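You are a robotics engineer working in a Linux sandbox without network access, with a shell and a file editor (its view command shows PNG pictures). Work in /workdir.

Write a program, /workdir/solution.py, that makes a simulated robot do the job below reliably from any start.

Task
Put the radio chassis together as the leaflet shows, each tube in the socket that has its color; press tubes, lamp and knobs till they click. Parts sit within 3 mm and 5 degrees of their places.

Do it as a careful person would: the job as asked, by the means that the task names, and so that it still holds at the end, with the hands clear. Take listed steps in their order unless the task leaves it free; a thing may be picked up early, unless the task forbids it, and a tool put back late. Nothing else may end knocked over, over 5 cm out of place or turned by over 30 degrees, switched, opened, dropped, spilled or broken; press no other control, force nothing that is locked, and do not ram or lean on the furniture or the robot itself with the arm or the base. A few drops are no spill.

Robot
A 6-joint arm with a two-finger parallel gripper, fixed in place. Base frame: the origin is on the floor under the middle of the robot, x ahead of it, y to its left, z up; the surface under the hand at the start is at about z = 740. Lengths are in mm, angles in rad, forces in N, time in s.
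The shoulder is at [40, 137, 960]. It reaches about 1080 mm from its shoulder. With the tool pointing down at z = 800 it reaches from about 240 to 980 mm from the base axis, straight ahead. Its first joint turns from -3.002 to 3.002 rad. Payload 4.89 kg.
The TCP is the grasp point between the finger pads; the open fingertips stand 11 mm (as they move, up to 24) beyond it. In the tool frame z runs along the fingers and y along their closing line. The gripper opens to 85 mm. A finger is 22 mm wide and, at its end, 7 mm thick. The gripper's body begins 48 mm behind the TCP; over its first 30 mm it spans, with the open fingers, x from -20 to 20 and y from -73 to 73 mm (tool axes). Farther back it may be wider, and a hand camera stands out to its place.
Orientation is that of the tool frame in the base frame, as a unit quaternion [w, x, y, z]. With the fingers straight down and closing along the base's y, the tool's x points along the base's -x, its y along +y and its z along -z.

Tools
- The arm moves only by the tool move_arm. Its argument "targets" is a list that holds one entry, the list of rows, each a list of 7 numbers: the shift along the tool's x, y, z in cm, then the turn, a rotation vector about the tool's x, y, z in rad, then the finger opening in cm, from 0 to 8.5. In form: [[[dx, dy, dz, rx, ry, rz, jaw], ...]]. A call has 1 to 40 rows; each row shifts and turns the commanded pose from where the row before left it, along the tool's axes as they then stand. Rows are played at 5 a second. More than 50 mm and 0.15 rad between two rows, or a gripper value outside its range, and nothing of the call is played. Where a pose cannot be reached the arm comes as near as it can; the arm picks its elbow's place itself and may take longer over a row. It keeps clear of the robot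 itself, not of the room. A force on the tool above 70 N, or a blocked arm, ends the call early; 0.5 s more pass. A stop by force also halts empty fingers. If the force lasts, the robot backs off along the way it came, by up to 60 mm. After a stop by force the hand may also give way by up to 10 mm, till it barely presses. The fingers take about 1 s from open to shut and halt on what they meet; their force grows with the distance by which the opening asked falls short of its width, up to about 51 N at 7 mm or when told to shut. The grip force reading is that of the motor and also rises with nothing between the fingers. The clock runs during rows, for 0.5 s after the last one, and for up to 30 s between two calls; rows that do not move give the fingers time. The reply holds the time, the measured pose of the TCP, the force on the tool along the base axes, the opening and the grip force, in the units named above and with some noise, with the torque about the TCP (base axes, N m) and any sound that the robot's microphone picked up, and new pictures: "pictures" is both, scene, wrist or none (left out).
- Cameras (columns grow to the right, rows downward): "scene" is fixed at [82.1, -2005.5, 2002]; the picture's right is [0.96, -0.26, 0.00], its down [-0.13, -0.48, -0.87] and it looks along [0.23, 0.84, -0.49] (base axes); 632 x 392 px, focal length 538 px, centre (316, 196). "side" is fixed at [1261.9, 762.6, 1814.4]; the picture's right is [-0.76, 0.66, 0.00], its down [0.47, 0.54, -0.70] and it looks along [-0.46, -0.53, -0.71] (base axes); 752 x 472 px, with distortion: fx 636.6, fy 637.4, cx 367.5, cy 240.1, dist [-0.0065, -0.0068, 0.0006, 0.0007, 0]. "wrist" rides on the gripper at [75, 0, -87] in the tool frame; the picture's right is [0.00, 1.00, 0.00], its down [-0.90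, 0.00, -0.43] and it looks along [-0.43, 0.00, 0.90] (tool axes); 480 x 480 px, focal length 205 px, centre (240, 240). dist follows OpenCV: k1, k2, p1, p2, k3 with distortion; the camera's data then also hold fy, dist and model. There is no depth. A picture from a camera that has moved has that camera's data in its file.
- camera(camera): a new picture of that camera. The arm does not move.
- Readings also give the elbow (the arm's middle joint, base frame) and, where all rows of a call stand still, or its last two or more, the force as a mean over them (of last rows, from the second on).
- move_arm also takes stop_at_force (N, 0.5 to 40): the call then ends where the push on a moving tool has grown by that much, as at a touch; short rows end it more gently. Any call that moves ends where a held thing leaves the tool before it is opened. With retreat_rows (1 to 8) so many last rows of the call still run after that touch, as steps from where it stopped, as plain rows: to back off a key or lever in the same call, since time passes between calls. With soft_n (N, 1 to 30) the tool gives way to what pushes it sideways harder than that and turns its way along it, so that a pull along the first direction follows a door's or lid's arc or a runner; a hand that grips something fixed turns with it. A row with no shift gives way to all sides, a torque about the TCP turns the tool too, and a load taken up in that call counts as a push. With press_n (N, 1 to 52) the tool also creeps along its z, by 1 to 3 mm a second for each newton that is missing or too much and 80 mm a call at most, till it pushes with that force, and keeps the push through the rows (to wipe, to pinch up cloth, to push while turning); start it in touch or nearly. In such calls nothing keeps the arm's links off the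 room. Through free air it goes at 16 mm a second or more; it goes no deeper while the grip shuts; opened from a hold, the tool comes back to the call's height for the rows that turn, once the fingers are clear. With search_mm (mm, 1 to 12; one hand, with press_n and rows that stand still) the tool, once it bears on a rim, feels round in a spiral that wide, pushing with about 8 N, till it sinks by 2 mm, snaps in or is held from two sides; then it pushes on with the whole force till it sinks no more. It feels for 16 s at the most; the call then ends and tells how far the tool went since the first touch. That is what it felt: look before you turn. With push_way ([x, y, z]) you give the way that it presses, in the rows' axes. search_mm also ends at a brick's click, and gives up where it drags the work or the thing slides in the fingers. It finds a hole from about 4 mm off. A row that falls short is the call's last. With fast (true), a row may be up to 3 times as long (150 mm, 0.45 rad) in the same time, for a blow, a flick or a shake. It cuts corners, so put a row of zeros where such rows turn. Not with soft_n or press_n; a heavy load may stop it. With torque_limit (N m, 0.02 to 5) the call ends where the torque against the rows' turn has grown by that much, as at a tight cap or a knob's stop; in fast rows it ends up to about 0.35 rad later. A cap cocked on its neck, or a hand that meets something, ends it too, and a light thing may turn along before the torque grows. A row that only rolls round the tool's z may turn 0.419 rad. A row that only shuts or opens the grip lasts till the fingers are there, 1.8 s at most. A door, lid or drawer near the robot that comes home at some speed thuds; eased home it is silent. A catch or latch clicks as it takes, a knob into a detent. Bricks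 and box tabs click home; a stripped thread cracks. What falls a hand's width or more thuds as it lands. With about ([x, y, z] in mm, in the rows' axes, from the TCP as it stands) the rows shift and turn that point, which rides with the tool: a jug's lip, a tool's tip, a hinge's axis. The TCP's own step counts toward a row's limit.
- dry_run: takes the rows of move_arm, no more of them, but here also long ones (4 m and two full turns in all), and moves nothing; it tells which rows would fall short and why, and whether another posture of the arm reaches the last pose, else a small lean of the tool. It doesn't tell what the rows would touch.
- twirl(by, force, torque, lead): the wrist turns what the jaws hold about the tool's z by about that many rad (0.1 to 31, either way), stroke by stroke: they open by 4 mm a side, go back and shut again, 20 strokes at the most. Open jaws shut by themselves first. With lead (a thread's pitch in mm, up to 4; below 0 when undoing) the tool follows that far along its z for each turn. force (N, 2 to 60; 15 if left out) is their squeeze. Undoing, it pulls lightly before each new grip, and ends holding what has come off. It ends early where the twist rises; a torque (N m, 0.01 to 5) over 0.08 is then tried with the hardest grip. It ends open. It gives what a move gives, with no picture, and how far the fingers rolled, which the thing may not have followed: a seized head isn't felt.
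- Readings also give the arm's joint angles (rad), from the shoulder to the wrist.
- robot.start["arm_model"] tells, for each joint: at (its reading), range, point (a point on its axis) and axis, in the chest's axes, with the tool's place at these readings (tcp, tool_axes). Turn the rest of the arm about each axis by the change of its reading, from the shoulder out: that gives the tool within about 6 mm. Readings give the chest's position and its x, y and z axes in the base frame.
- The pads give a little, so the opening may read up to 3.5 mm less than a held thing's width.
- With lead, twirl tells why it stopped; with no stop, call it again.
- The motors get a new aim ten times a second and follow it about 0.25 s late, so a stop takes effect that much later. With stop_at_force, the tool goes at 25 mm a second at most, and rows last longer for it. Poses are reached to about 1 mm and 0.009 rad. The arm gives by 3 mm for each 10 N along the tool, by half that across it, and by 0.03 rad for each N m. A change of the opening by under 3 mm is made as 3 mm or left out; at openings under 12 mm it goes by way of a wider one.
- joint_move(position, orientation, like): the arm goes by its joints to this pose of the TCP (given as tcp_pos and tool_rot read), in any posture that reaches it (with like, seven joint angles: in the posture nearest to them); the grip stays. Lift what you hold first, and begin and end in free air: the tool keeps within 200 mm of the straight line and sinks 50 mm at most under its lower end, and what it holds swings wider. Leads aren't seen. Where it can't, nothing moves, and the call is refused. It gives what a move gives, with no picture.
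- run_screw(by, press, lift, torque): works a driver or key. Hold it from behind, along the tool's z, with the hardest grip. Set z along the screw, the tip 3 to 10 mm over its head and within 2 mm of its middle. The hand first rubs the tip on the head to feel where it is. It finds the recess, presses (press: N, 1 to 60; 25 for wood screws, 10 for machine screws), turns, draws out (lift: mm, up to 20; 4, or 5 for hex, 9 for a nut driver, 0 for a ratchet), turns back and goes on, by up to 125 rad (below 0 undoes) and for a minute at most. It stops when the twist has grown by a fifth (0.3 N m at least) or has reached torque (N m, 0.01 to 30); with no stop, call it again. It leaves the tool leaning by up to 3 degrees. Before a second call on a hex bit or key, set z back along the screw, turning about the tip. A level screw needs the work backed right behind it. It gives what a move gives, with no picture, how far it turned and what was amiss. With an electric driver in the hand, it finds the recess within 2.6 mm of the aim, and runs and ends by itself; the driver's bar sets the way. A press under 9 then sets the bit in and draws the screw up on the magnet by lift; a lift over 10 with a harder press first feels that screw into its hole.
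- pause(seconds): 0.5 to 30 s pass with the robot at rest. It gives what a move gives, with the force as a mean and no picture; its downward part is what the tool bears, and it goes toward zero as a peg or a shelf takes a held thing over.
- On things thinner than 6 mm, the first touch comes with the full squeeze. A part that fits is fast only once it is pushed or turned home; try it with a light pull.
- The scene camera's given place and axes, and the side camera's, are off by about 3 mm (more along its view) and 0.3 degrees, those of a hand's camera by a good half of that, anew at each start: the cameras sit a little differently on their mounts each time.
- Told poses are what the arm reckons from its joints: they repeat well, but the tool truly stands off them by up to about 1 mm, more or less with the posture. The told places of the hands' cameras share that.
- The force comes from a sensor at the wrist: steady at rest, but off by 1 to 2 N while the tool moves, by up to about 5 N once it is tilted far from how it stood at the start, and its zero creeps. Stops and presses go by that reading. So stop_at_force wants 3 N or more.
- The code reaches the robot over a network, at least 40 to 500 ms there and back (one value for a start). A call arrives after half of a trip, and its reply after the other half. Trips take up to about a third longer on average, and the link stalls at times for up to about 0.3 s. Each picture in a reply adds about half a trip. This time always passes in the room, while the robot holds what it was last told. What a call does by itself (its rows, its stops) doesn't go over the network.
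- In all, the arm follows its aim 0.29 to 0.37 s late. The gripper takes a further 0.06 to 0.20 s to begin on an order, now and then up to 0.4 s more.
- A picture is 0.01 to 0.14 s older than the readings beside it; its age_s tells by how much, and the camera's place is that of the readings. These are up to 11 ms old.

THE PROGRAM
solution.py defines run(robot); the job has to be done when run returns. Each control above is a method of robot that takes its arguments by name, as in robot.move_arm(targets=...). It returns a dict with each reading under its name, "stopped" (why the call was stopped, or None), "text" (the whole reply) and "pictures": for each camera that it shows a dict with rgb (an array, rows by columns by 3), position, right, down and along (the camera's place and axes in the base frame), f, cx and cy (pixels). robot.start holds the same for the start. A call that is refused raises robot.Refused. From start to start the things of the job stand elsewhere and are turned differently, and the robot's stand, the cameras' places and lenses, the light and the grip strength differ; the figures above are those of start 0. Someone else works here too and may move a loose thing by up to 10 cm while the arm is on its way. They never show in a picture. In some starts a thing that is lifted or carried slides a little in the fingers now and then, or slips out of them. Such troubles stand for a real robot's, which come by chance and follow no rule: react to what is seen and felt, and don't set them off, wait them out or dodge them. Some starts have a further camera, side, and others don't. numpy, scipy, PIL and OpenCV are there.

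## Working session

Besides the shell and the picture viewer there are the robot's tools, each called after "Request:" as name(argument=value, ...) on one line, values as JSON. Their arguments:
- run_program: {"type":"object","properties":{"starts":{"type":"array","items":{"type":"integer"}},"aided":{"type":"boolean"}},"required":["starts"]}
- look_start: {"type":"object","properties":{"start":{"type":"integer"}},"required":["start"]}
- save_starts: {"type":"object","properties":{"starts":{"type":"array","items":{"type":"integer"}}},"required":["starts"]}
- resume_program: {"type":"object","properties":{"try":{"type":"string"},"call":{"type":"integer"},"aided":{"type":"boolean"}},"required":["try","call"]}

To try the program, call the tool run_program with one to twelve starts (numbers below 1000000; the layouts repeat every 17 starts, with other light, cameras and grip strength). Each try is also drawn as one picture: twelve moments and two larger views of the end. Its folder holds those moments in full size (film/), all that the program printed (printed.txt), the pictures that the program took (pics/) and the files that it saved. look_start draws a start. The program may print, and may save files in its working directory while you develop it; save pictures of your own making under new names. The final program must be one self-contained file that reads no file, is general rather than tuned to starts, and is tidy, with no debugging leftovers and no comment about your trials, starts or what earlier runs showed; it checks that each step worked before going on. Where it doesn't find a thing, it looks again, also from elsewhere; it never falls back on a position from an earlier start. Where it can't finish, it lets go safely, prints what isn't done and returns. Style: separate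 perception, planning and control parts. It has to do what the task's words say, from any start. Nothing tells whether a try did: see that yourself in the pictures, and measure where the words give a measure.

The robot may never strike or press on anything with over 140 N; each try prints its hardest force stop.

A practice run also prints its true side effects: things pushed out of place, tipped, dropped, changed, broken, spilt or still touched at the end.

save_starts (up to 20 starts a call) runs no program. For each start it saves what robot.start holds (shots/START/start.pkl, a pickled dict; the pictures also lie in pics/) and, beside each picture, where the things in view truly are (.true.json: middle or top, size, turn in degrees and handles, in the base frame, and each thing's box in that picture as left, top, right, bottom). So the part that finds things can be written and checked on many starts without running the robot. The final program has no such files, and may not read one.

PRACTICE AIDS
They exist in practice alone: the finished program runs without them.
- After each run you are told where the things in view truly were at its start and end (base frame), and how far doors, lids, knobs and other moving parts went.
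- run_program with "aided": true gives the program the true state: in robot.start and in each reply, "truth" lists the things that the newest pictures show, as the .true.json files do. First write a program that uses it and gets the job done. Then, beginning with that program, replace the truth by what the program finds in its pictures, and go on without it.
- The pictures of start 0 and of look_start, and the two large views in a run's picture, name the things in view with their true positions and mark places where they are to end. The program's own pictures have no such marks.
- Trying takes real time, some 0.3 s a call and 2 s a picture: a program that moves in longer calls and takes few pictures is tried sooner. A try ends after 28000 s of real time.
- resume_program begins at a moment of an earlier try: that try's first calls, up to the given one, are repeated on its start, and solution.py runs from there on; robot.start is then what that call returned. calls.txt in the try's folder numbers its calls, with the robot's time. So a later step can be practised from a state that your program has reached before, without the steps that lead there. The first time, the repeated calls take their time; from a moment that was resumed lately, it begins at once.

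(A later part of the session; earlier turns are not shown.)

```bash
cd /workdir; cat src/a_geometry.py src/b_models.py
```

```text
"""Puts the radio chassis together as its leaflet shows.

The file has five sections: geometry, the models of the kit and the hand, perception, planning and
control. Poses are 4 x 4 matrices in the base frame; lengths are in mm and angles in rad.
"""
from contextlib import suppress
from dataclasses import dataclass, field, replace
from functools import lru_cache
from itertools import cycle, product

import cv2
import numpy as np
from scipy import ndimage
from scipy.spatial import cKDTree
from scipy.spatial.transform import Rotation

# ======================================================================================
# Geometry
# ======================================================================================

UP = np.array([0.0, 0.0, 1.0])
X, Y, Z = np.eye(3)


def frame(rotation=np.eye(3), origin=(0.0, 0.0, 0.0)):
    """Poses from rotations and origins; leading axes are broadcast."""
    rotation, origin = np.asarray(rotation, float), np.asarray(origin, float)
    pose = np.zeros(np.broadcast_shapes(rotation.shape[:-2], origin.shape[:-1]) + (4, 4))
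    pose[..., :3, :3], pose[..., :3, 3], pose[..., 3, 3] = rotation, origin, 1.0
    return pose


def shift(x=0.0, y=0.0, z=0.0):
    return frame(origin=np.stack(np.broadcast_arrays(x, y, z), -1))


def turn(vector):
    """Poses that turn by these rotation vectors."""
    vector = np.asarray(vector, float)
    return frame(Rotation.from_rotvec(vector.reshape(-1, 3)).as_matrix().reshape(vector.shape + (3,)))


def about(axis, angle):
    return turn(np.multiply.outer(angle, axis))


def rotation_vector(pose):
    rotation = pose[..., :3, :3]
    return Rotation.from_matrix(rotation.reshape(-1, 3, 3)).as_rotvec().reshape(rotation.shape[:-1])


def inverse(pose):
    back = np.swapaxes(pose[..., :3, :3], -1, -2)
    return frame(back, -(back @ pose[..., :3, 3:])[..., 0])


def rotate(pose, vectors):
    return vectors @ np.swapaxes(pose[..., :3, :3], -1, -2)


def apply(pose, points):
    points = np.asarray(points, float)
    return rotate(pose, points) + (pose[..., :3, 3] if points.ndim == 1 else pose[..., None, :3, 3])


def moved(pose, offset):
    """The pose shifted along the base axes."""
    return frame(origin=offset) @ pose


def turned(pose, vector, pivot):
    """The pose turned by a rotation vector about a point, both in the base frame."""
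    return frame(origin=pivot) @ turn(vector) @ frame(origin=-np.asarray(pivot)) @ pose


def length(vectors):
    return np.linalg.norm(vectors, axis=-1)


def unit(vectors):
    return vectors / np.maximum(length(vectors), 1e-9)[..., None]


def dot(a, b):
    return (a * b).sum(-1)


def angle_between(a, b):
    return np.arctan2(length(np.cross(a, b)), dot(a, b))


def spread(low, high, step):
    """The middles of equal pieces of an interval, about a step long."""
    count = max(1, round((high - low) / step))
    return low + (np.arange(count) + 0.5) * (high - low) / count


def circle(radius, step):
    angles = spread(0, 2 * np.pi, min(step / max(radius, 1e-6), np.pi / 5))
    return np.stack([np.cos(angles), np.sin(angles), 0 * angles], 1)


def slab(start, step, low, high):
    """The range of t within 0..1 for which start + t * step lies between low and high on all axes."""
    step = np.where(np.abs(step) < 1e-9, 1e-9, step)
    first, second = (low - start) / step, (high - start) / step
    return (np.maximum(np.minimum(first, second).max(-1), 0.0),
            np.minimum(np.maximum(first, second).min(-1), 1.0))


class Box:
    """A box along the axes of its frame; `cavity` is a box that is cut out of it."""

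    def __init__(self, low, high, colour, cavity=None, at=np.eye(4)):
        self.low, self.high = np.minimum(low, high).astype(float), np.maximum(low, high).astype(float)
        self.colour, self.cavity, self.at, self.back = colour, cavity, at, inverse(at)

    def holds(self, points, margin=0.0):
        return np.all((points > self.low - margin) & (points < self.high + margin), -1)

    def blocks(self, start, step, skin):
        enter, leave = slab(start, step, self.low + skin, self.high - skin)
        hit = enter < leave
        if self.cavity:
            hit &= ~(self.cavity.holds(start + enter[:, None] * step, skin)
                     & self.cavity.holds(start + leave[:, None] * step, skin))
        return hit

    def hollowed(self, sample, step, sign):
        """Samples of this box less its cavity, together with those of the cavity's walls."""
        points, vectors = sample(self, step)
        if not self.cavity:
            return points, vectors
        walls = Box(np.maximum(self.low, self.cavity.low), np.minimum(self.high, self.cavity.high), None)
        inner, inner_vectors = sample(walls, step)
        keep, inner_keep = ~self.cavity.holds(points, -0.01), ~self.cavity.holds(inner, -0.01)
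        return (np.vstack([points[keep], inner[inner_keep]]),
                np.vstack([vectors[keep], sign * inner_vectors[inner_keep]]))

    def lattice(self, step, fixed):
        """Points spread over the box, with the coordinates in `fixed` set to the values given."""
        ranges = [[fixed[k]] if k in fixed else spread(self.low[k], self.high[k], step) for k in range(3)]
        return np.stack(np.meshgrid(*ranges), -1).reshape(-1, 3)

    def plain_faces(self, step):
        faces = [(self.lattice(step, {k: side[k]}), sign * np.eye(3)[k])
                 for k in range(3) for sign, side in ((-1, self.low), (1, self.high))]
        return np.vstack([p for p, _ in faces]), np.vstack([0 * p + n for p, n in faces])

    def plain_edges(self, step):
        steps = np.clip((self.high - self.low) / 3, 1.5, step)
        lines = [(self.lattice(steps[k], {(k + 1) % 3: a[(k + 1) % 3], (k + 2) % 3: b[(k + 2) % 3]}), np.eye(3)[k])
                 for k in range(3) for a, b in product((self.low, self.high), repeat=2)]
        return np.vstack([p for p, _ in lines]), np.vstack([0 * p + t for p, t in lines])

    def faces(self, step):
        return self.hollowed(Box.plain_faces, step, -1)

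    def edges(self, step):
        return self.hollowed(Box.plain_edges, step, 1)

    def sections(self, step):
        return np.zeros((0, 8))

    def creases(self, step):
        return np.zeros((0, 4, 3))


class Cone:
    """A cone stump round the z axis of its frame.

    `rims` tells which of its ends show as edges; `next_slope` is that of a cone that carries on
    smoothly from its upper end.
    """

    def __init__(self, heights, radii, colour, bore=0.0, at=np.eye(4), rims=(True, True), next_slope=None):
        self.heights, self.radii = np.array(heights, float), np.array(radii, float) * np.ones(2)
        self.colour, self.bore, self.at, self.back, self.rims = colour, bore, at, inverse(at), rims
        self.next_slope = next_slope
        self.slope = (self.radii[1] - self.radii[0]) / (self.heights[1] - self.heights[0])

    def radius(self, z):
        return self.radii[0] + self.slope * (z - self.heights[0])

    def blocks(self, start, step, skin):
        enter, leave = slab(start[:, 2:], step[:, 2:], self.heights[0] + skin / 4, self.heights[1] - skin / 4)
        radius, growth = self.radius(start[:, 2]) - skin, self.slope * step[:, 2]
        start, step = start[:, :2], step[:, :2]
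        curvature = np.maximum(dot(step, step) - growth ** 2, 1e-9)
        nearest = np.clip((radius * growth - dot(start, step)) / curvature, enter, leave)
        t = np.stack([enter, nearest, leave])
        distance = length(start + t[..., None] * step)
        hit = (enter < leave) & np.any(distance < radius + t * growth, 0)
        return hit & (distance.max(0) > self.bore + skin) if self.bore else hit

    def faces(self, step):
        rings = [(z, self.radius(z), 1, -self.slope) for z in spread(*self.heights, step / np.hypot(1, self.slope))]
        rings += [(z, self.bore, -1, 0) for z in spread(*self.heights, step) if self.bore]
        rings += [(z, r, 0, sign) for z, outer, sign in zip(self.heights, self.radii, (-1, 1))
                  for r in spread(self.bore, outer, step)]
        return (np.vstack([r * circle(r, step) + z * Z for z, r, _, _ in rings]),
                unit(np.vstack([out * circle(r, step) + up * Z for _, r, out, up in rings])))

    def edges(self, step):
        rings = [(z, r) for z, outer, shown in zip(self.heights, self.radii, self.rims) if shown
                 for r in (outer, self.bore) if r]
        none = [np.zeros((0, 3))]
        return (np.vstack(none + [r * circle(r, step) + z * Z for z, r in rings]),
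                np.vstack(none + [np.cross(Z, circle(r, step)) for _, r in rings]))

    def sections(self, step):
        """Cuts across the axis as rows of middle, axis, radius and slope; they give the outline."""
        heights = spread(*self.heights, step) if np.ptp(self.heights) > 2.2 else []
        rows = [[*apply(self.at, z * Z), *self.at[:3, 2], self.radius(z), self.slope] for z in heights]
        return np.reshape(rows, (-1, 8))

    def creases(self, step):
        """Points, tangents and both normals along a smooth upper end, which shows only as an outline."""
        if self.rims[1] or self.next_slope is None:
            return np.zeros((0, 4, 3))
        out = circle(self.radii[1], step)
        vectors = [rotate(self.at, v) for v in (np.cross(Z, out), out - self.slope * Z, out - self.next_slope * Z)]
        return np.stack([apply(self.at, self.radii[1] * out + self.heights[1] * Z), *vectors], 1)


def lathe(*profile):
    """Cones from a start (z, r) and further points (z, r, colour, whether an edge shows there)."""
    pairs = list(zip(profile, profile[1:]))
    slopes = [(b[1] - a[1]) / (b[0] - a[0]) for a, b in pairs[1:]] + [-1e6]
    return [Cone((a[0], b[0]), (a[1], b[1]), b[2], rims=(a is profile[0], b[3]), next_slope=slope)
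            for (a, b), slope in zip(pairs, slopes)]


class Shape:
    """Solids that form one body, with points sampled on its faces and on its edges.

    `rounding` is the radius of the edges, for a body that is a plain box.
    """

    def __init__(self, solids, step=4.0, rounding=0.0):
        self.solids, self.rounding = solids, rounding
        points, normals, colours = self.sample(lambda solid: solid.faces(step))
        free = ~self.blocks(points + 0.1 * normals, 0.01 * normals, 0.0)
        self.points, self.normals, self.colours = points[free], normals[free], colours[free]
        points, tangents, _ = self.sample(lambda solid: solid.edges(step))
        free = ~self.blocks(points, 0.01 * tangents, 0.3)
        self.edge_points, self.edge_tangents = points[free], tangents[free]
        self.sections = np.vstack([solid.sections(step) for solid in solids])
        self.creases = np.vstack([solid.creases(step) for solid in solids])
        self.cloud = np.vstack([self.points, self.edge_points])
        self.middle = (self.cloud.min(0) + self.cloud.max(0)) / 2
        self.radius = length(self.cloud - self.middle).max()

    def sample(self, method):
        samples = [(solid, *method(solid)) for solid in self.solids]
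        return (np.vstack([apply(s.at, p) for s, p, _ in samples]),
                np.vstack([rotate(s.at, v) for s, _, v in samples]),
                np.concatenate([np.full(len(p), s.colour) for s, p, _ in samples]))

    def blocks(self, start, step, skin=0.2):
        """Which of the segments from start to start + step pass deeper than `skin` through the body."""
        hit = np.zeros(len(start), bool)
        for solid in self.solids:
            hit |= solid.blocks(apply(solid.back, start), rotate(solid.back, step), skin)
        return hit

    def rounded_edges(self, eye):
        """The edge points, with those on the outline moved to where the rounding is grazed."""
        diagonal = unit(np.sign(self.edge_points - self.middle) * (1 - np.abs(self.edge_tangents)))
        grazed = unit(np.cross(self.edge_tangents, eye - self.edge_points))
        lean = dot(grazed, diagonal)[:, None]
        return self.edge_points + self.rounding * (np.abs(lean) > 0.7) * (np.sign(lean) * grazed - diagonal)

    def outline(self, eye):
        """Points and tangents of the edges and of the outline seen from `eye` (own frame)."""
        middle, axis, radius, slope = np.split(self.sections, [3, 6, 7], 1)
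        along = dot(eye - middle, axis)[:, None]
        across = eye - middle - along * axis
        cosine = (radius + slope * along) / np.maximum(length(across), 1e-6)[:, None]
        seen = np.abs(cosine[:, 0]) < 1
        sine = np.sqrt(np.maximum(1 - cosine ** 2, 0))
        sides = [cosine * unit(across) + sign * sine * np.cross(axis, unit(across)) for sign in (-1, 1)]
        creases = self.creases[dot(self.creases[:, 2:], eye - self.creases[:, :1]).prod(1) < 0]
        return (np.vstack([self.rounded_edges(eye), creases[:, 0]] + [(middle + radius * side)[seen] for side in sides]),
                np.vstack([self.edge_tangents, creases[:, 1]] + [unit(axis + slope * side)[seen] for side in sides]))


# ======================================================================================
# Models of the kit and of the hand
# ======================================================================================
# A part's frame has z up and x to the back as the part sits on the chassis, and its origin in the
# middle of its foot. The chassis has x to its back, y to its left and its origin on the table.

DECK, DIAL_BLOCK = 40.0, 18.0
SOCKETS = {'green': (4, -120), 'red': (4, 0), 'gold': (4, 120), 'black': (62, -16), 'white': (62, 120)}
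CAPACITOR_RING, LAMP_RING = (62, 52), (-56, -10)
CAN_FRAMES = (4, -60), (4, 60)
SHAFTS = (-63, -114), (-63, -52), (-63, 26)
SPEAKER_SLOTS = (-72.2, 100.05)
LEAFLET_SLOPE = np.pi / 3

# log(red / green), log(blue / green) and log(brightness) of the materials, less those of the table.
# SHADE is added to these on a face that gets only reflected light.
GREY, SHADE = np.array([0.11, 0.19]), np.array([0.02, -0.17, -0.55])
COLOURS = {
    'wood': (0.33, -0.15, 0.0), 'dark wood': (0.38, -0.13, -0.25), 'steel': (0.14, 0.01, -0.1),
    'aluminium': (0.11, 0.16, 0.3), 'rim': (0.11, 0.14, 0.3), 'mirror': (0.08, 0.17, 0.05), 'brass': (0.33, -0.55, -0.4),
    'copper': (0.68, -0.6, -0.6), 'iron': (0.13, 0.15, -1.15), 'bakelite': (0.42, -0.06, -1.05),
    'getter': (0.09, 0.2, -0.45), 'red': (1.08, -0.1, -0.7), 'green': (-0.45, -0.27, -0.65),
    'gold': (0.34, -0.66, -0.3), 'white': (0.11, 0.19, 0.35), 'black': (0.13, 0.15, -1.05),
    'blue': (-0.23, 0.69, -0.9), 'amber': (0.54, -0.72, -0.1), 'gasket': (0.15, 0.15, -0.05),
    'paper': (0.15, 0.21, -0.95), 'board': (0.37, -0.04, -0.3), 'ivory': (0.16, 0.0, 0.5),
    'scale': (0.42, -0.55, 0.05), 'hole': (0.2, 0.0, -0.8)}


def slots(x, y, z, height, colour):
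    """The two upright channels that hold the speaker's panel."""
    return [Box((-6.3, s * 35.75, 0), (6.3, s * 44.95, height), colour, at=shift(x, y, z),
                cavity=Box((-3.4, 0, -5), (3.4, s * 41.8, height + 5), None)) for s in (-1, 1)]


def chassis_shape():
    def ring(place, radius, bore, height, colour):
        return Cone((0, height), radius, colour, bore, shift(*place, DECK))

    solids = [Box((-88.8, -147.4, 0), (88.8, 151, DECK), 'steel'),
              Box((40.3, -137, DECK), (83.5, -72, DECK + 38.6), 'iron'),
              Box((47, -124, DECK + 38.6), (77, -85, DECK + 50), 'iron'),
              ring(CAPACITOR_RING, 14.5, 10.85, 11, 'blue'), ring(LAMP_RING, 8, 4.9, 7, 'brass')]
    solids += [ring(place, 17.5, 13.75, 10.2, colour) for colour, place in SOCKETS.items()]
    solids += [Box((-17.7, -17.7, 0), (17.7, 17.7, 8), 'bakelite', at=shift(*place, DECK),
                   cavity=Box((-14.87, -14.87, -5), (14.87, 14.87, 15), None)) for place in CAN_FRAMES]
    for place in SHAFTS:
        at = shift(*place, DECK)
        solids += [Cone((0, 31.2), 4.8, 'brass', at=at, rims=(True, False)), Cone((31.2, 33), 11, 'brass', at=at),
                   Cone((33, 49.2), 3, 'steel', at=at, rims=(True, False)),
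                   Cone((49.2, 51), (3, 1.5), 'steel', at=at, rims=(False, False))]
    return Shape(solids + slots(*SPEAKER_SLOTS, DECK, 31.4, 'steel'))


def tube_tray_shape():
    solids = [Box((-100.5, -110, 0), (100.5, 110, 6), 'wood'), Box((-80, -14, 6), (-52, 14, 12.8), 'dark wood')]
    solids += [Box((x - 22, -100, 6), (x + 22, 100, 14), 'dark wood') for x in (9, 79)]
    return Shape(solids + [Cone((13, 14.1), 14.4, 'dark wood', at=shift(x, y), rims=(False, True))
                           for x, y in product((9, 79), (-78, 0, 78))], 2.5)


def parts_tray_shape():
    return Shape([Box((-105, -115, 0), (105, 115, 6), 'wood')] + slots(62.5, 58, 6, 28, 'dark wood'), 2.5)


def leaflet_shape():
    """The lower part of the board that the leaflet is printed on."""
    return Shape([Box((3, -210.7, 0), (125, 210.7, 1.5), 'white', at=about(Y, -LEAFLET_SLOPE))], 8)


def tube_shape(colour, height, radius, belly, neck):
    rise = height - neck[0]
    return Shape(lathe((0, 11.7), (3.3, 12.5, 'bakelite', True), (7.2, 12.5, 'brass', True),
                       (21.2, 12.4, 'bakelite', True), (belly[0], radius, colour, False),
                       (belly[1], radius, colour, False), (*neck, colour, True),
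                       *[(neck[0] + rise * np.sin(a), 12.2 * np.cos(a), 'getter', False) for a in (0.45, 0.9, 1.3)]))


def capacitor_shape():
    return Shape(lathe((0, 9.5), (1, 10.4, 'aluminium', False), (11.6, 10.4, 'aluminium', True), (61, 10.4, 'blue', True),
                       (63.5, 10.4, 'aluminium', False), (65.5, 9.2, 'aluminium', True)), 3)


def lamp_shape():
    return Shape(lathe((0, 4.1), (10.8, 4.6, 'brass', True), (15.6, 6.8, 'amber', False),
                       (25, 6.8, 'amber', False), (29.5, 4.7, 'amber', True)), 2)


def shield_shape():
    return Shape([Cone((0, 1), 20.55, 'rim', 18.05, rims=(True, False)),
                  Cone((1, 57), 20.55, 'mirror', 18.05, rims=(False, False)),
                  Cone((57, 58), 20.55, 'rim', 18.05, rims=(False, True))])


def knob_shape(radius, cap):
    return Shape(lathe((0, radius), (15.2, radius, 'bakelite', False), (17, radius - 1.7, 'bakelite', False))
                 + [Cone((15.5, 17.6), cap, 'brass', rims=(False, True))], 3)


def can_shape():
    return Shape([Box((-13.3, -13.3, 0.6), (13.3, 13.3, 59.2), 'copper'),
                  Cone((58.5, 60.4), 3.8, 'hole', rims=(False, True))], 3.5, 2.2)


def speaker_shape():
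    at, face = shift(z=37) @ about(Y, np.pi / 2), (True, False)
    return Shape([Box((-2.4, -40.75, 0), (2.4, 40.75, 84), 'board'), Cone((-2.6, -1), 33, 'gasket', 29, at, face),
                  Cone((-2.6, -1), 29, 'paper', 7.3, at, (False, False)), Cone((-2.6, -1), 7.3, 'gasket', 0, at, face),
                  Cone((2.4, 16.7), (31, 13.6), 'steel', at=at), Cone((16.7, 28.3), 12.2, 'iron', at=at)])


def dial_shape():
    return Shape([Box((-25, -88, 0), (25, 88, 5), 'ivory'), Box((7, -83, 4), (21, 83, 5.2), 'scale')]
                 + [Cone((4, 5.2), 3.6, 'hole', at=shift(-5, y), rims=(False, True)) for y in (-70, -8, 70)])


def finger_reach(opening):
    """How far the fingertips stand beyond the TCP."""
    return np.sqrt(57.15 ** 2 - (opening / 2 - 4.9) ** 2) - 32.6


@lru_cache(None)
def hand_boxes(opening):
    """The gripper as boxes in the tool frame."""
    tip, inner = finger_reach(opening), opening / 2
    finger = [(11, inner, inner + 8, tip - 37.5, tip), (9, inner + 5, inner + 14, tip - 37.5, tip - 13),
              (19.5, inner + 1, inner + 15, tip - 66, tip - 38), (14, inner + 8, inner + 25, tip - 50, tip - 35),
              (14, inner + 8, inner + 32, -95, tip - 44)]
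    boxes = [Box((-x, s * y0, z0), (x, s * y1, z1), None) for x, y0, y1, z0, z1 in finger for s in (-1, 1)]
    return boxes + [Box((-20, -max(inner + 8, 40), -100), (20, max(inner + 8, 40), -48), None),
                    Box((-38, -42, -145), (38, 42, -84), None)]


ATTACHMENTS = [Box((38, -17, -122), (100, 17, -78), None), Box((-59, -24, -119), (-38, 24, -79), None)]
DOWN = frame(np.diag([-1.0, 1.0, -1.0]))
FULL_OPENING = 85


@dataclass(eq=False)
class Grasp:
    """A pose of the tool in a part's frame, the width that the fingers meet, and its drawbacks as a cost."""
    tool: np.ndarray
    width: float
    cost: float


def grasps(width, spots, leans, depths, offsets=(0,), cost=0.0):
    """Grasps that close along the y axes of `spots`, lean about them, and reach `depths` beyond them."""
    return [Grasp(spot @ about(Y, np.radians(lean)) @ DOWN @ shift(offset, 0, depth - finger_reach(width)), width,
                  cost + 0.1 * rank + (lean / (45 if lean > 0 else 38)) ** 2 + 0.5 * (1 - depth / max(depths)) + 0.06 * abs(offset))
            for (rank, spot), lean, depth, offset in product(enumerate(spots), leans, depths, offsets)]


def makeshift_grasps(thing):
    """Grasps from all round the thing's pinches, as far as the hand stays clear of the thing itself."""
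    found = []
    for (width, spot), lean, depth, offset in product(thing.pinches, np.arange(24) * np.pi / 12, (2.5, 6), (0, 7, -7)):
        tool = spot @ about(Y, lean) @ shift(offset, 0, depth - finger_reach(width))
        points = apply(inverse(tool), thing.shape.points)
        if not any(box.holds(points).any() for box in hand_boxes(round(width) + (2 if width > 7 else 4))):
            found.append(Grasp(tool, width, 0.04 * length(spot[:3, 3] - thing.shape.middle) + 4 / depth + 0.15 * abs(offset)))
    return found


@dataclass(eq=False)
class Thing:
    """Something on the table.

    `colour` is the material that marks it out, `rests` are the ways in which it can stand or lie,
    and `symmetry` tells in how many turns about its z axis it is the same (0 if it is round).
    `grasps` are fit for mounting it. `pinches` are all the places where two pads can hold it, each
    a width and a pose whose y axis is the closing line. `shunned` are poses of the tool that failed.
    """
    name: str
    shape: Shape
    colour: str
    rests: list
    symmetry: int = 1
    grasps: list = field(default_factory=list)
    pinches: list = field(default_factory=list)
    shunned: list = field(default_factory=list)
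    pose: np.ndarray = None
    lost_at: np.ndarray = None
    failures: int = 0

    @property
    def middle(self):
        return apply(self.pose, self.shape.middle)

    def lose(self):
        """Forgets the pose, but not the place where the thing was last."""
        if self.pose is not None:
            self.lost_at, self.pose = self.middle, None

    def spun_like(self, pose, model):
        """`pose`, turned about its own z axis as near to `model` as the thing's symmetry allows."""
        between = inverse(pose) @ model
        angle = np.arctan2(between[1, 0] - between[0, 1], between[0, 0] + between[1, 1])
        if self.symmetry:
            angle = round(angle * self.symmetry / (2 * np.pi)) * 2 * np.pi / self.symmetry
        return pose @ about(Z, angle)


@dataclass(eq=False)
class Seat:
    """Where a part belongs: its foot in the chassis frame, and how far it slides in from above.

    `nudges` are the offsets along the chassis with which it is tried in turn. They are for a part
    that would swing in the fingers if the hand felt round for the hole.
    """
    name: str
    place: tuple
    depth: float
    clicks: bool = False
    nudges: tuple = (0, 0, 0)
    part: Thing = None
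    failures: int = 0


def tilts(*degrees):
    return list(about(Y, np.radians(degrees)))


LEANS = (0, 15, -15, 30, -30, 45, -45, 60, -60, 75, -75, 90, -90, 105, -105, 120, 135, 150)
CROSSWISE = (60, 75, -75, 90, -90, 105, -105, 120)
BOTH_WAYS = np.eye(4), about(Z, np.pi)
ALONG_X, ALONG_Z = about(Z, np.pi / 2), about(X, np.pi / 2)


def pinches(width, x=(0,), y=(0,), z=(0,), closing=np.eye(4)):
    return [(width, shift(*place) @ closing) for place in product(x, y, z)]


def tube(colour, height, radius, belly, neck):
    return Thing(colour + ' tube', tube_shape(colour, height, radius, belly, neck), colour, tilts(0, 89), 0,
                 grasps(2 * radius, [shift(z=np.mean(belly))], LEANS, (4, 7, 11, 16), (0, 4, -4))
                 + grasps(25, [shift(z=12)], CROSSWISE, (4, 8), cost=4),
                 pinches(2 * radius, z=belly) + pinches(25, z=(3, 10, 18)) + pinches(24, z=[neck[0] + 2])
                 + pinches(height, z=[height / 2] if height < 80 else [], closing=ALONG_Z))


def capacitor():
    return Thing('capacitor', capacitor_shape(), 'blue', tilts(0, 90), 0,
                 grasps(21, [shift(z=50)], LEANS, (4, 7, 11, 14), (0, 4, -4))
                 + grasps(21, [shift(z=33), shift(z=16)], CROSSWISE, (4, 7), cost=1),
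                 pinches(21, z=range(3, 64, 12)) + pinches(65.5, x=(0, 6), z=[32.75], closing=ALONG_Z))


def can():
    return Thing('coil can', can_shape(), 'copper', tilts(0, 90), 4,
                 grasps(28, [shift(z=44), shift(z=50)], LEANS, (4, 7, 11, 14))
                 + grasps(28, [shift(z=z) for z in (33, 22, 12)], CROSSWISE, (4, 9), cost=1),
                 pinches(28, x=(-9, 0, 9), z=range(4, 60, 13)) + pinches(60, x=(-9, 0, 9), z=[30], closing=ALONG_Z))


def shield():
    return Thing('shield', shield_shape(), 'rim', tilts(0, 90, 12), 0,
                 grasps(40, [shift(z=47)], LEANS, (6, 12))
                 + grasps(40, [shift(z=29), shift(z=12)], CROSSWISE, (6,), cost=1),
                 pinches(40, z=range(3, 58, 13)) + pinches(58, x=[18], z=[29], closing=ALONG_Z)
                 + pinches(6.3, y=[17.4], z=(5, 53)))


def lamp():
    return Thing('lamp', lamp_shape(), 'amber', tilts(0, 90), 0,
                 grasps(13.6, [shift(z=20)], LEANS, (2, 3.5, 5, 7), (0, 5, -5, 8, -8))
                 + grasps(30, [shift(z=15) @ ALONG_Z @ way for way in BOTH_WAYS], (0,), (3, 4.5), (0, 4, -4, 8, -8), cost=5),
                 pinches(13.6, z=(16, 24)) + pinches(9, z=(2, 6)) + pinches(30, x=(0, 2), z=[15], closing=ALONG_Z))


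def knob(name, radius, cap):
    return Thing(name, knob_shape(radius, cap), 'bakelite', tilts(0, 90, 20, 180), 0,
                 grasps(2 * radius, [shift(z=9)], LEANS, (2, 4, 6.5)),
                 pinches(2 * radius, z=(3, 8, 13)) + pinches(17.3, x=(0, radius - 5), z=[8.7], closing=ALONG_Z))


def dial_plate():
    spots = [shift(y=y, z=2.5) @ ALONG_X @ way for y in (0, 15, -15, 30, -30) for way in BOTH_WAYS]
    return Thing('dial plate', dial_shape(), 'ivory', tilts(0), 1, grasps(50, spots, (0, 15, -15), (-0.6, 0.8, 4, 7)),
                 [(width, spot @ way) for way in (np.eye(4), about(X, np.pi)) for width, spot in
                  pinches(50, y=range(-80, 81, 20), z=[3], closing=ALONG_X)
                  + pinches(5, x=(-17, 17), y=range(-80, 81, 40), z=[2.5], closing=ALONG_Z)])


def speaker():
    corners = [shift(y=30 * side, z=75) @ about(X, -side * angle) @ ALONG_X @ way
               for angle, side, way in product((0.5, 0.8, 1.05, 1.3), (-1, 1), BOTH_WAYS)]
    magnet = shift(25.5, 0, 37)
    holds = (grasps(4.8, [shift(z=77) @ ALONG_X @ way for way in BOTH_WAYS], (0,), (6.5,))
             + grasps(4.8, corners, (0,), (6,), cost=3)
             + grasps(81.5, [shift(z=z) @ way for z in (56, 64, 48) for way in BOTH_WAYS],
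                      (0, 30, -30, 50, -50, 60, -60, 70, -70, 80, -80, 105, -105), (6, 10), cost=1.5)
             + grasps(24.4, [magnet], (45, 60), (1,), cost=8)
             + grasps(24.4, [magnet @ BOTH_WAYS[1]], (-45, -60), (1,), cost=8))
    spots = (pinches(4.8, y=(-33, 0, 33), z=(7, 77), closing=ALONG_X) + pinches(81.5, z=(10, 42, 74))
             + pinches(31, x=[12.9], z=[37], closing=ALONG_X)
             + [(24.4, magnet @ about(X, angle)) for angle in np.arange(6) * np.pi / 6])
    on_side = list(about(Y, np.pi / 2) @ about(Z, np.radians([42, -42])))
    return Thing('speaker', speaker_shape(), 'board', tilts(0, 44, 90, 127, -90) + on_side, 1, holds,
                 [(width, spot @ way) for way in (np.eye(4), about(X, np.pi)) for width, spot in spots])


def kit():
    """The loose parts, the easiest to tell first."""
    return [dial_plate(), speaker(), can(), can(), capacitor(),
            tube('red', 78, 14.5, (41.6, 56), (65.9, 11.6)), tube('green', 66.4, 13.2, (36, 43.5), (53.7, 12)),
            tube('gold', 78, 14.5, (41.6, 56), (65.9, 11.6)), tube('white', 86, 17.6, (44, 63), (74, 11.7)),
            tube('black', 90, 18.9, (46.5, 66.8), (78, 11.9)), lamp(), knob('large knob', 15.9, 8.15),
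            knob('small knob', 12.4, 6.25), knob('small knob', 12.4, 6.25), shield(), shield()]


def leaflet_steps():
    """The leaflet's steps, each a list of the seats that it fills."""
    return [[Seat('capacitor', (*CAPACITOR_RING, DECK + 0.5), 10.5)]
            + [Seat('coil can', (*place, DECK), 8) for place in CAN_FRAMES],
            [Seat(colour + ' tube', (*place, DECK + 2), 8.2, True) for colour, place in SOCKETS.items()],
            [Seat('shield', (*SOCKETS[colour], DECK), 80) for colour in ('red', 'gold')],
            [Seat('lamp', (*LAMP_RING, DECK + 1), 6, True),
             Seat('speaker', (*SPEAKER_SLOTS, DECK), 31.4, nudges=(0, 1.6, -1.6, 3.2, -3.2))],
            [Seat('dial plate', (-58, -44, DECK + 33), 18)],
            [Seat(name, (*place, DECK + 41.8), 9.3, True)
             for name, place in zip(('small knob', 'large knob', 'small knob'), SHAFTS)]]
```

```bash
cd /workdir; sed -n 1,330p src/c_perception.py
```

```text
# ======================================================================================
# Perception
# ======================================================================================

BIN_LOW, BIN_SIZE, BIN_COUNT = np.array([-1.0, -1.4, -2.2]), np.array([0.04, 0.05, 0.25]), (68, 52, 15)
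VOXEL = 2.5
INSET = 2.5
TABLE_HEIGHT = 740.0
TABLE_AREA = (730, -80), (350, 680)
MIN_SUPPORT, MIN_WORTH = 0.33, 0.55


def read_pose(reply):
    return frame(Rotation.from_quat(np.roll(reply['tool_rot'], -1)).as_matrix(), reply['tcp_pos'])


def camera_pose(picture):
    axes = np.stack([picture['right'], picture['down'], picture['along']], 1)
    return frame(Rotation.from_matrix(axes).as_matrix(), picture['position'])


class Camera:
    """The wrist camera: its told and its true pose in the tool frame, and the colour of the light."""

    def __init__(self, start):
        tool = frame(Rotation.from_matrix(np.transpose(start['arm_model']['tool_axes'])).as_matrix(), start['tcp_pos'])
        self.told = inverse(tool) @ camera_pose(start['pictures']['wrist'])
        self.mount = self.told.copy()
        self.table_colour = self.likeness = None

    def learn_light(self, views):
        """Takes the commonest colour for the table's, and rates every colour for each material."""
        colours = np.vstack([view.colours[:view.size[1] // 2:3, ::3].reshape(-1, 3) for view in views])
        self.table_colour = np.median(colours, 0)
        for width in (0.1, 0.06, 0.04, 0.04):
            self.table_colour = np.median(colours[length((colours - self.table_colour)[:, :2]) < width], 0)
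        counts = np.bincount(self.colour_bin(colours), minlength=np.prod(BIN_COUNT)).reshape(BIN_COUNT)
        usual = ndimage.gaussian_filter(counts / len(colours), (0.8, 0.8, 1.2)).ravel() + 0.3 / counts.size
        bins = BIN_LOW + (np.indices(BIN_COUNT).reshape(3, -1).T + 0.5) * BIN_SIZE
        self.likeness = {}
        for name, mean in COLOURS.items():
            tint = np.array(mean[:2]) - GREY
            variance = np.diag([0, 0, 0.4 ** 2])
            variance[:2, :2] = np.outer(tint, tint) * 0.22 ** 2 + np.eye(2) * (0.04 + 0.03 * mean[2] ** 2) ** 2
            density = sum(share * (1 + dot(offset @ np.linalg.inv(variance), offset) / 6) ** -4.5
                          for share, offset in ((1, bins - mean), (0.35, bins - mean - SHADE)))
            self.likeness[name] = np.minimum(np.log(0.25 + 0.75 * density / density.sum() / usual), 3).astype(np.float32)

    def colour_bin(self, colours):
        index = ((colours - self.table_colour - BIN_LOW) / BIN_SIZE).astype(int)
        return np.ravel_multi_index(np.moveaxis(index, -1, 0), BIN_COUNT, mode='clip')


class View:
    """A picture of the wrist camera, with the pose of the tool that it was taken from."""

    def __init__(self, reply, camera):
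        picture = reply['pictures']['wrist']
        self.camera, self.focal = camera, picture['f']
        self.centre = np.array([picture['cx'], picture['cy']]) - 0.5
        self.tool = frame((camera_pose(picture) @ inverse(camera.told))[:3, :3], reply['tcp_pos'])
        self.opening = round(reply['gripper_width'])
        self.rgb = picture['rgb']
        self.size = np.array(self.rgb.shape[1::-1])
        self.tone = np.sqrt(cv2.GaussianBlur(self.rgb.astype(np.float32), (0, 0), 0.7) / 255 + 0.02)
        logs = np.log(cv2.GaussianBlur(self.rgb.astype(np.float32), (0, 0), 0.8) + 5)
        self.colours = np.dstack([logs[..., 0] - logs[..., 1], logs[..., 2] - logs[..., 1], logs.mean(-1)])
        self.grain = np.median(length(self.tone[:, 2:] - self.tone[:, :-2])) / 2

    @property
    def pose(self):
        return self.tool @ self.camera.mount

    def pixels(self, local):
        """The pixels of points given in the camera's frame."""
        return self.centre + self.focal * local[..., :2] / np.maximum(local[..., 2:], 1.0)

    def project(self, points):
        return self.pixels(apply(inverse(self.pose), points))

    def frames(self, pixels, border=4):
        return np.all((pixels > border) & (pixels < self.size - 1 - border), -1)

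    def sees(self, points, things):
        """Which points are in the picture and hidden neither by the hand nor by (shape, pose) things."""
        eye = self.pose[:3, 3]
        seen = self.frames(self.project(points))
        start = points + 0.6 * unit(eye - points)
        step = eye - start
        local = apply(inverse(self.tool), start), rotate(inverse(self.tool), step)
        for box in hand_boxes(self.opening):
            seen &= ~box.blocks(*local, -0.7)
        for shape, pose in things:
            offset = apply(pose, shape.middle) - start
            t = np.clip(dot(offset, step) / dot(step, step), 0, 1)
            near = seen & (length(offset - t[:, None] * step) < shape.radius + 2)
            if near.any():
                back = inverse(pose)
                seen[near] = ~shape.blocks(apply(back, start[near]), rotate(back, step[near]))
        return seen

    def likeness(self, points, material):
        """How much more like this material than like anything else the points look, as a logarithm."""
        return self.camera.likeness[material][self.camera.colour_bin(lookup(self.colours, self.project(points)[None])[0])]

    def colour_bins(self, known):
        """The colour bin of each pixel; -1 where the hand or the hull of a known cloud of points shows."""
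        bins = self.camera.colour_bin(self.colours).astype(np.float32)
        hand = [apply(self.tool, list(product(*zip(box.low, box.high)))) for box in hand_boxes(self.opening)]
        for cloud in hand + [cloud for cloud in known if apply(inverse(self.pose), cloud)[:, 2].min() > 30]:
            cv2.fillConvexPoly(bins, cv2.convexHull(self.project(cloud).round().astype(np.int32)), -1)
        return bins

    def find_edges(self, pixels, normals, reach):
        """The offsets along the normals of the best edges within reach, and their strengths (0..1)."""
        offsets = np.arange(-reach - 1, reach + 1.01, 1 / 3)
        line = pixels[:, None] + normals[:, None] * offsets[:, None]
        tangents = (normals[:, ::-1] * (-1, 1))[:, None]
        before, on, after = (lookup(self.tone, line + k * tangents, cv2.INTER_CUBIC) for k in (-1, 0, 1))
        profile = (before + on + after) / 3
        slope = length(profile[:, 4:] - profile[:, :-4]) * 0.75
        peaks = (slope[:, 1:-1] >= slope[:, :-2]) & (slope[:, 1:-1] > slope[:, 2:])
        merit = peaks * slope[:, 1:-1] * np.exp(-0.5 * (offsets[3:-3] / (0.6 * reach)) ** 2)
        rows, best = np.arange(len(pixels)), merit.argmax(1) + 1
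        left, peak, right = (slope[rows, best + k] for k in (-1, 0, 1))
        fraction = np.clip(0.5 * (left - right) / np.minimum(left - 2 * peak + right, -1e-9), -1, 1)
        across = np.maximum(peak - length(after - before)[rows, best + 2] / 2, 0) * merit.any(1)
        return offsets[best + 2] + fraction / 3, across ** 2 / (across ** 2 + (2.5 * self.grain + 0.004) ** 2)


def lookup(image, pixels, how=cv2.INTER_LINEAR):
    """The image's values at pixels given as an array of rows by columns by 2."""
    return cv2.remap(image, pixels.astype(np.float32), None, how)


@dataclass
class Match:
    """A pose fitted to pictures. `support` is the share of the edges in view that were found."""
    pose: np.ndarray
    support: float = 0.0
    count: float = 0.0


def edge_equations(view, points, tangents, pivot, reach):
    """Measures edges. Returns offsets, strengths and the offsets' slopes by body and camera motion."""
    camera = view.pose
    local, direction = apply(inverse(camera), points), rotate(inverse(camera), tangents)
    pixels = view.pixels(local)
    along = view.pixels(local + 0.1 * direction) - pixels
    normals = unit(along)[:, ::-1] * (-1, 1)
    offsets, strengths = view.find_edges(pixels, normals, reach)
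    slope = np.c_[normals, -dot(normals, local[:, :2]) / local[:, 2]] * (view.focal / local[:, 2:])
    in_base = rotate(camera, slope)
    return offsets, strengths, np.c_[in_base, np.cross(points - pivot, in_base), -slope, -np.cross(local, slope)]


def fit(shape, pose, views, others=(), reaches=(4, 3, 2, 2), freedom=(5, 5, 5, 0.3, 0.3, 0.3), axes=np.eye(3),
        fixed=np.zeros(3), calibrate=False):
    """Moves a shape till its edges lie on those in the pictures.

    `freedom` is the expected error of the pose along and about `axes`. Edges that only tell about
    the direction `fixed` count little. With `calibrate` the camera's mount is corrected as well.
    Neighbouring edge points share their errors, so together they count for no more than the
    shape's size warrants.
    """
    basis = np.kron(np.eye(2), axes)
    stiffness = np.zeros((12, 12))
    stiffness[:6, :6] = basis @ np.diag(1 / np.square(freedom)) @ basis.T
    stiffness[6:, 6:] = np.diag(1 / np.square([4, 4, 4, 0.01, 0.01, 0.01])) * (1 if calibrate else 1e12)
    total, outlines = np.zeros(12), []
    for stage, reach in enumerate(reaches):
        if stage in (0, len(reaches) - 2):
            outlines = [(view, *visible_outline(shape, pose, view, others)) for view in views]
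        pivot = apply(pose, shape.middle)
        equations = [edge_equations(view, apply(pose, points), rotate(pose, tangents), pivot, reach)
                     for view, points, tangents in outlines if len(points)]
        if not equations:
            return Match(pose)
        offsets, strengths, slopes = (np.concatenate(column) for column in zip(*equations))
        emphasis = 1 - 0.9 * (unit(slopes[:, :3]) @ fixed) ** 2
        step, trust = np.zeros(12), emphasis * min(1, 0.4 * shape.radius * len(equations) / emphasis.sum())
        for width in np.geomspace(0.6 * reach, max(0.5, 0.25 * reach), 5):
            weights = trust * strengths / (1 + ((offsets - slopes @ step) / width) ** 2) ** 2
            normal = slopes.T @ (slopes * weights[:, None]) + stiffness
            step = np.linalg.solve(normal, slopes.T @ (weights * offsets) - stiffness @ total)
        total += step
        pose = moved(turned(pose, step[3:6], pivot), step[:3])
        if calibrate:
            views[0].camera.mount = views[0].camera.mount @ frame(origin=step[6:9]) @ turn(step[9:])
    support = np.average(strengths * np.exp(-((offsets - slopes @ step) / 0.9) ** 2), weights=emphasis)
    return Match(pose, support, emphasis.sum())


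def visible_outline(shape, pose, view, others):
    eye = apply(inverse(pose), view.pose[:3, 3])
    points, tangents = shape.outline(eye)
    sideways = length(np.cross(unit(eye - points), tangents)) > 0.25
    points, tangents = points[sideways], tangents[sideways]
    seen = view.sees(apply(pose, points), [(shape, pose), *others])
    return points[seen], tangents[seen]


def own_colour(materials, rise):
    """Which faces show their material's colour. Bright metal mirrors the table unless its normal rises."""
    return (materials != 'mirror') | (rise > 0.5)


def colour_agreement(shape, pose, views, others):
    """How well the pictures show each of a shape's materials where the pose puts it (0: by chance)."""
    pick = np.random.default_rng(0).permutation(len(shape.points))[:500]
    points, normals, colours = apply(pose, shape.points[pick]), rotate(pose, shape.normals[pick]), shape.colours[pick]
    ratings = {}
    for view in views:
        seen = dot(normals, unit(view.pose[:3, 3] - points)) > 0.35
        seen[seen] = view.sees(points[seen], [(shape, pose), *others])
        for name in set(colours[seen]):
            these = seen & (colours == name)
            ratings.setdefault(name, []).extend(view.likeness(points[these], name) * own_colour(name, normals[these, 2]))
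    weights = [np.sqrt(len(values)) for values in ratings.values()]
    return np.average([np.mean(values) for values in ratings.values()], weights=weights) if ratings else 0.0


class ColourVolume:
    """For each material, how much each point over the table looks like it, averaged over the views."""

    def __init__(self, views, low, high, materials, known):
        self.low = np.array(low, float)
        columns, rows, levels = np.ceil((high - self.low) / VOXEL).astype(int)
        table = np.stack([views[0].camera.likeness[name] for name in materials], 1)
        values = np.zeros((len(materials), levels, rows, columns), np.int8)
        pictures = [(view, view.colour_bins(known)) for view in views]
        for level in range(levels):
            total, count = np.zeros((rows * columns, len(materials)), np.float32), np.ones(rows * columns, np.float32)
            for view, bins in pictures:
                plane = (inverse(view.pose) @ frame(np.eye(3) * VOXEL, self.low + level * VOXEL * Z))[:3, [0, 1, 3]]
                lens = np.array([[view.focal, 0, view.centre[0]], [0, view.focal, view.centre[1]], [0, 0, 1]])
                seen = cv2.warpPerspective(bins, lens @ plane, (columns, rows), borderValue=-1,
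                                           flags=cv2.INTER_NEAREST | cv2.WARP_INVERSE_MAP).ravel()
                depth = plane[2, 0] * np.arange(columns) + plane[2, 1] * np.arange(rows)[:, None] + plane[2, 2]
                inside = np.flatnonzero((seen >= 0) & (depth.ravel() > 40) & (depth.ravel() < 520))
                total[inside] += table[seen[inside].astype(int)]
                count[inside] += 1
            values[:, level] = np.round(32 * total / count[:, None]).T.reshape(-1, rows, columns)
        self.layers, self.size = dict(zip(materials, values)), (levels, rows, columns)

    def contrast(self, material, size):
        """The likeness to a material, less that of the surroundings; a rim is only a thin line."""
        layers = self.layers[material]
        if material == 'rim':
            return layers - ndimage.uniform_filter(layers, (1, 5, 5), np.int16)
        return layers - ndimage.uniform_filter(np.maximum(layers, 0), (1, round(size / VOXEL), round(size / VOXEL)), np.int16)

    @staticmethod
    def probes(thing, rest):
        """Points that show from above on a resting thing, with their materials and weights."""
        shape = thing.shape
        free = ~shape.blocks(shape.points + 0.5 * shape.normals, np.tile(200 * rest[2, :3], (len(shape.points), 1)))
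        rise = rotate(rest, shape.normals)[:, 2]
        free &= (rise > -0.05) & own_colour(shape.colours, rise)
        probes = []
        for name in sorted(set(shape.colours[free])):
            inside = shape.points - (INSET if name != 'rim' else 0) * shape.normals
            choice = np.random.default_rng(0).permutation(inside[free & (shape.colours == name)])
            weight = np.sqrt(len(choice)) * (2 if name == thing.colour else 1)
            probes += [(point, name, weight / len(choice[:30])) for point in apply(rest, choice[:30])]
        points, names, weights = zip(*probes)
        return np.array(points), names, np.float32(weights / np.sum(weights))

    def proposals(self, thing, heights, count, allowed):
        """The likeliest poses of a thing that rests at one of these heights and in an allowed place."""
        levels, rows, columns = self.size
        shape = thing.shape
        edge = int(shape.radius / VOXEL) + 2
        contrast = {name: np.pad(self.contrast(name, 2 * shape.radius), ((0, 0), (edge, edge), (edge, edge)))
                    for name in set(shape.colours)}
        places = self.low + np.insert(np.indices((columns, rows)).T, 2, 0, -1) * VOXEL
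        penalty = np.where(allowed(places), 0, -999).astype(np.float32)
        found = []
        for rest in thing.rests:
            rest = moved(rest, -apply(rest, shape.middle) * (1, 1, 0) - apply(rest, shape.cloud)[:, 2].min() * Z)
            points, names, weights = self.probes(thing, rest)
            turns = thing.symmetry if abs(rest[2, 2]) > 0.999 else 1
            headings = spread(0, 2 * np.pi / turns, max(0.07, 9 / shape.radius)) if turns else [0.0]
            for heading, height in product(headings, heights):
                cells = np.round((apply(about(Z, heading), points) + (height - self.low[2]) * Z) / VOXEL).astype(int)
                score = penalty.copy()
                for (x, y, z), name, weight in zip(cells + (edge, edge, 0), names, weights):
                    score += weight * contrast[name][np.clip(z, 0, levels - 1), y:y + rows, x:x + columns]
                for _ in range(4):
                    _, best, _, (x, y) = cv2.minMaxLoc(score)
                    found.append((best, shift(*places[y, x, :2], height) @ about(Z, heading) @ rest))
                    cv2.circle(score, (x, y), 7, -999, -1)
        return distinct(thing, found, count)

    def tumbled(self, thing, count, allowed):
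        """The likeliest poses of a thing that may lie any way, by a random search."""
        shape, random = thing.shape, np.random.default_rng(0)
        names = sorted(set(shape.colours))
        contrast = np.array([self.contrast(name, 2 * shape.radius) for name in names])
        groups = [random.permutation(np.flatnonzero(shape.colours == name)) for name in names]
        weights = np.concatenate([np.full(len(group[:50]), np.sqrt(len(group)) / len(group[:50])) for group in groups])
        chosen = np.concatenate([group[:50] for group in groups])
        material, normals = np.searchsorted(names, shape.colours[chosen]), shape.normals[chosen]
        points = shape.points[chosen] - (INSET if thing.colour != 'rim' else 0) * normals
        marked = material == names.index(thing.colour)

        def score(poses):
            x, y, z = np.moveaxis(np.round((apply(poses, points) - self.low) / VOXEL).astype(int), -1, 0)
            values = contrast.take(np.ravel_multi_index((material, z, y, x), contrast.shape, mode='clip'))
            rise = poses[:, 2, :3] @ normals.T
            shown = weights * (1 + marked) * (rise > -0.3) * own_colour(shape.colours[chosen], rise)
            middles = apply(poses, shape.middle) * (1, 1, 0) + self.low * Z
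            return np.where(allowed(middles) & (z.min(1) >= -1), dot(values, shown) / (shown.sum(1) + 1e-9), -999)

        chances = np.maximum(contrast[names.index(thing.colour)].ravel(), 0.01).astype(float) ** 3
        cells = np.unravel_index(random.choice(len(chances), 30000, p=chances / chances.sum()), self.size)
        poses = frame(Rotation.random(30000, random).as_matrix(), self.low + VOXEL * np.stack(cells[::-1], 1))
        poses = poses @ frame(origin=-random.choice(points[marked], len(poses)))
        poses = poses[np.argsort(-np.concatenate([score(chunk) for chunk in np.split(poses, 10)]))[:3000]]
        blocks = np.floor(apply(poses, shape.middle) / (0.5 * shape.radius, 0.5 * shape.radius, 25))
        poses = poses[np.sort(np.unique(np.c_[blocks, np.arange(len(poses)) % 4], axis=0, return_index=True)[1])[:400]]
        centred, values = frame(origin=shape.middle), score(poses)
        for size in np.geomspace(8, 1.5, 120):
            steps = random.normal(0, size, (2, len(poses), 3))
            trials = moved(poses @ centred @ turn(steps[0] / shape.radius) @ inverse(centred), 0.5 * steps[1])
            better = (trial_values := score(trials)) > values
            poses[better], values[better] = trials[better], trial_values[better]
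        return distinct(thing, zip(values, poses), count)
```

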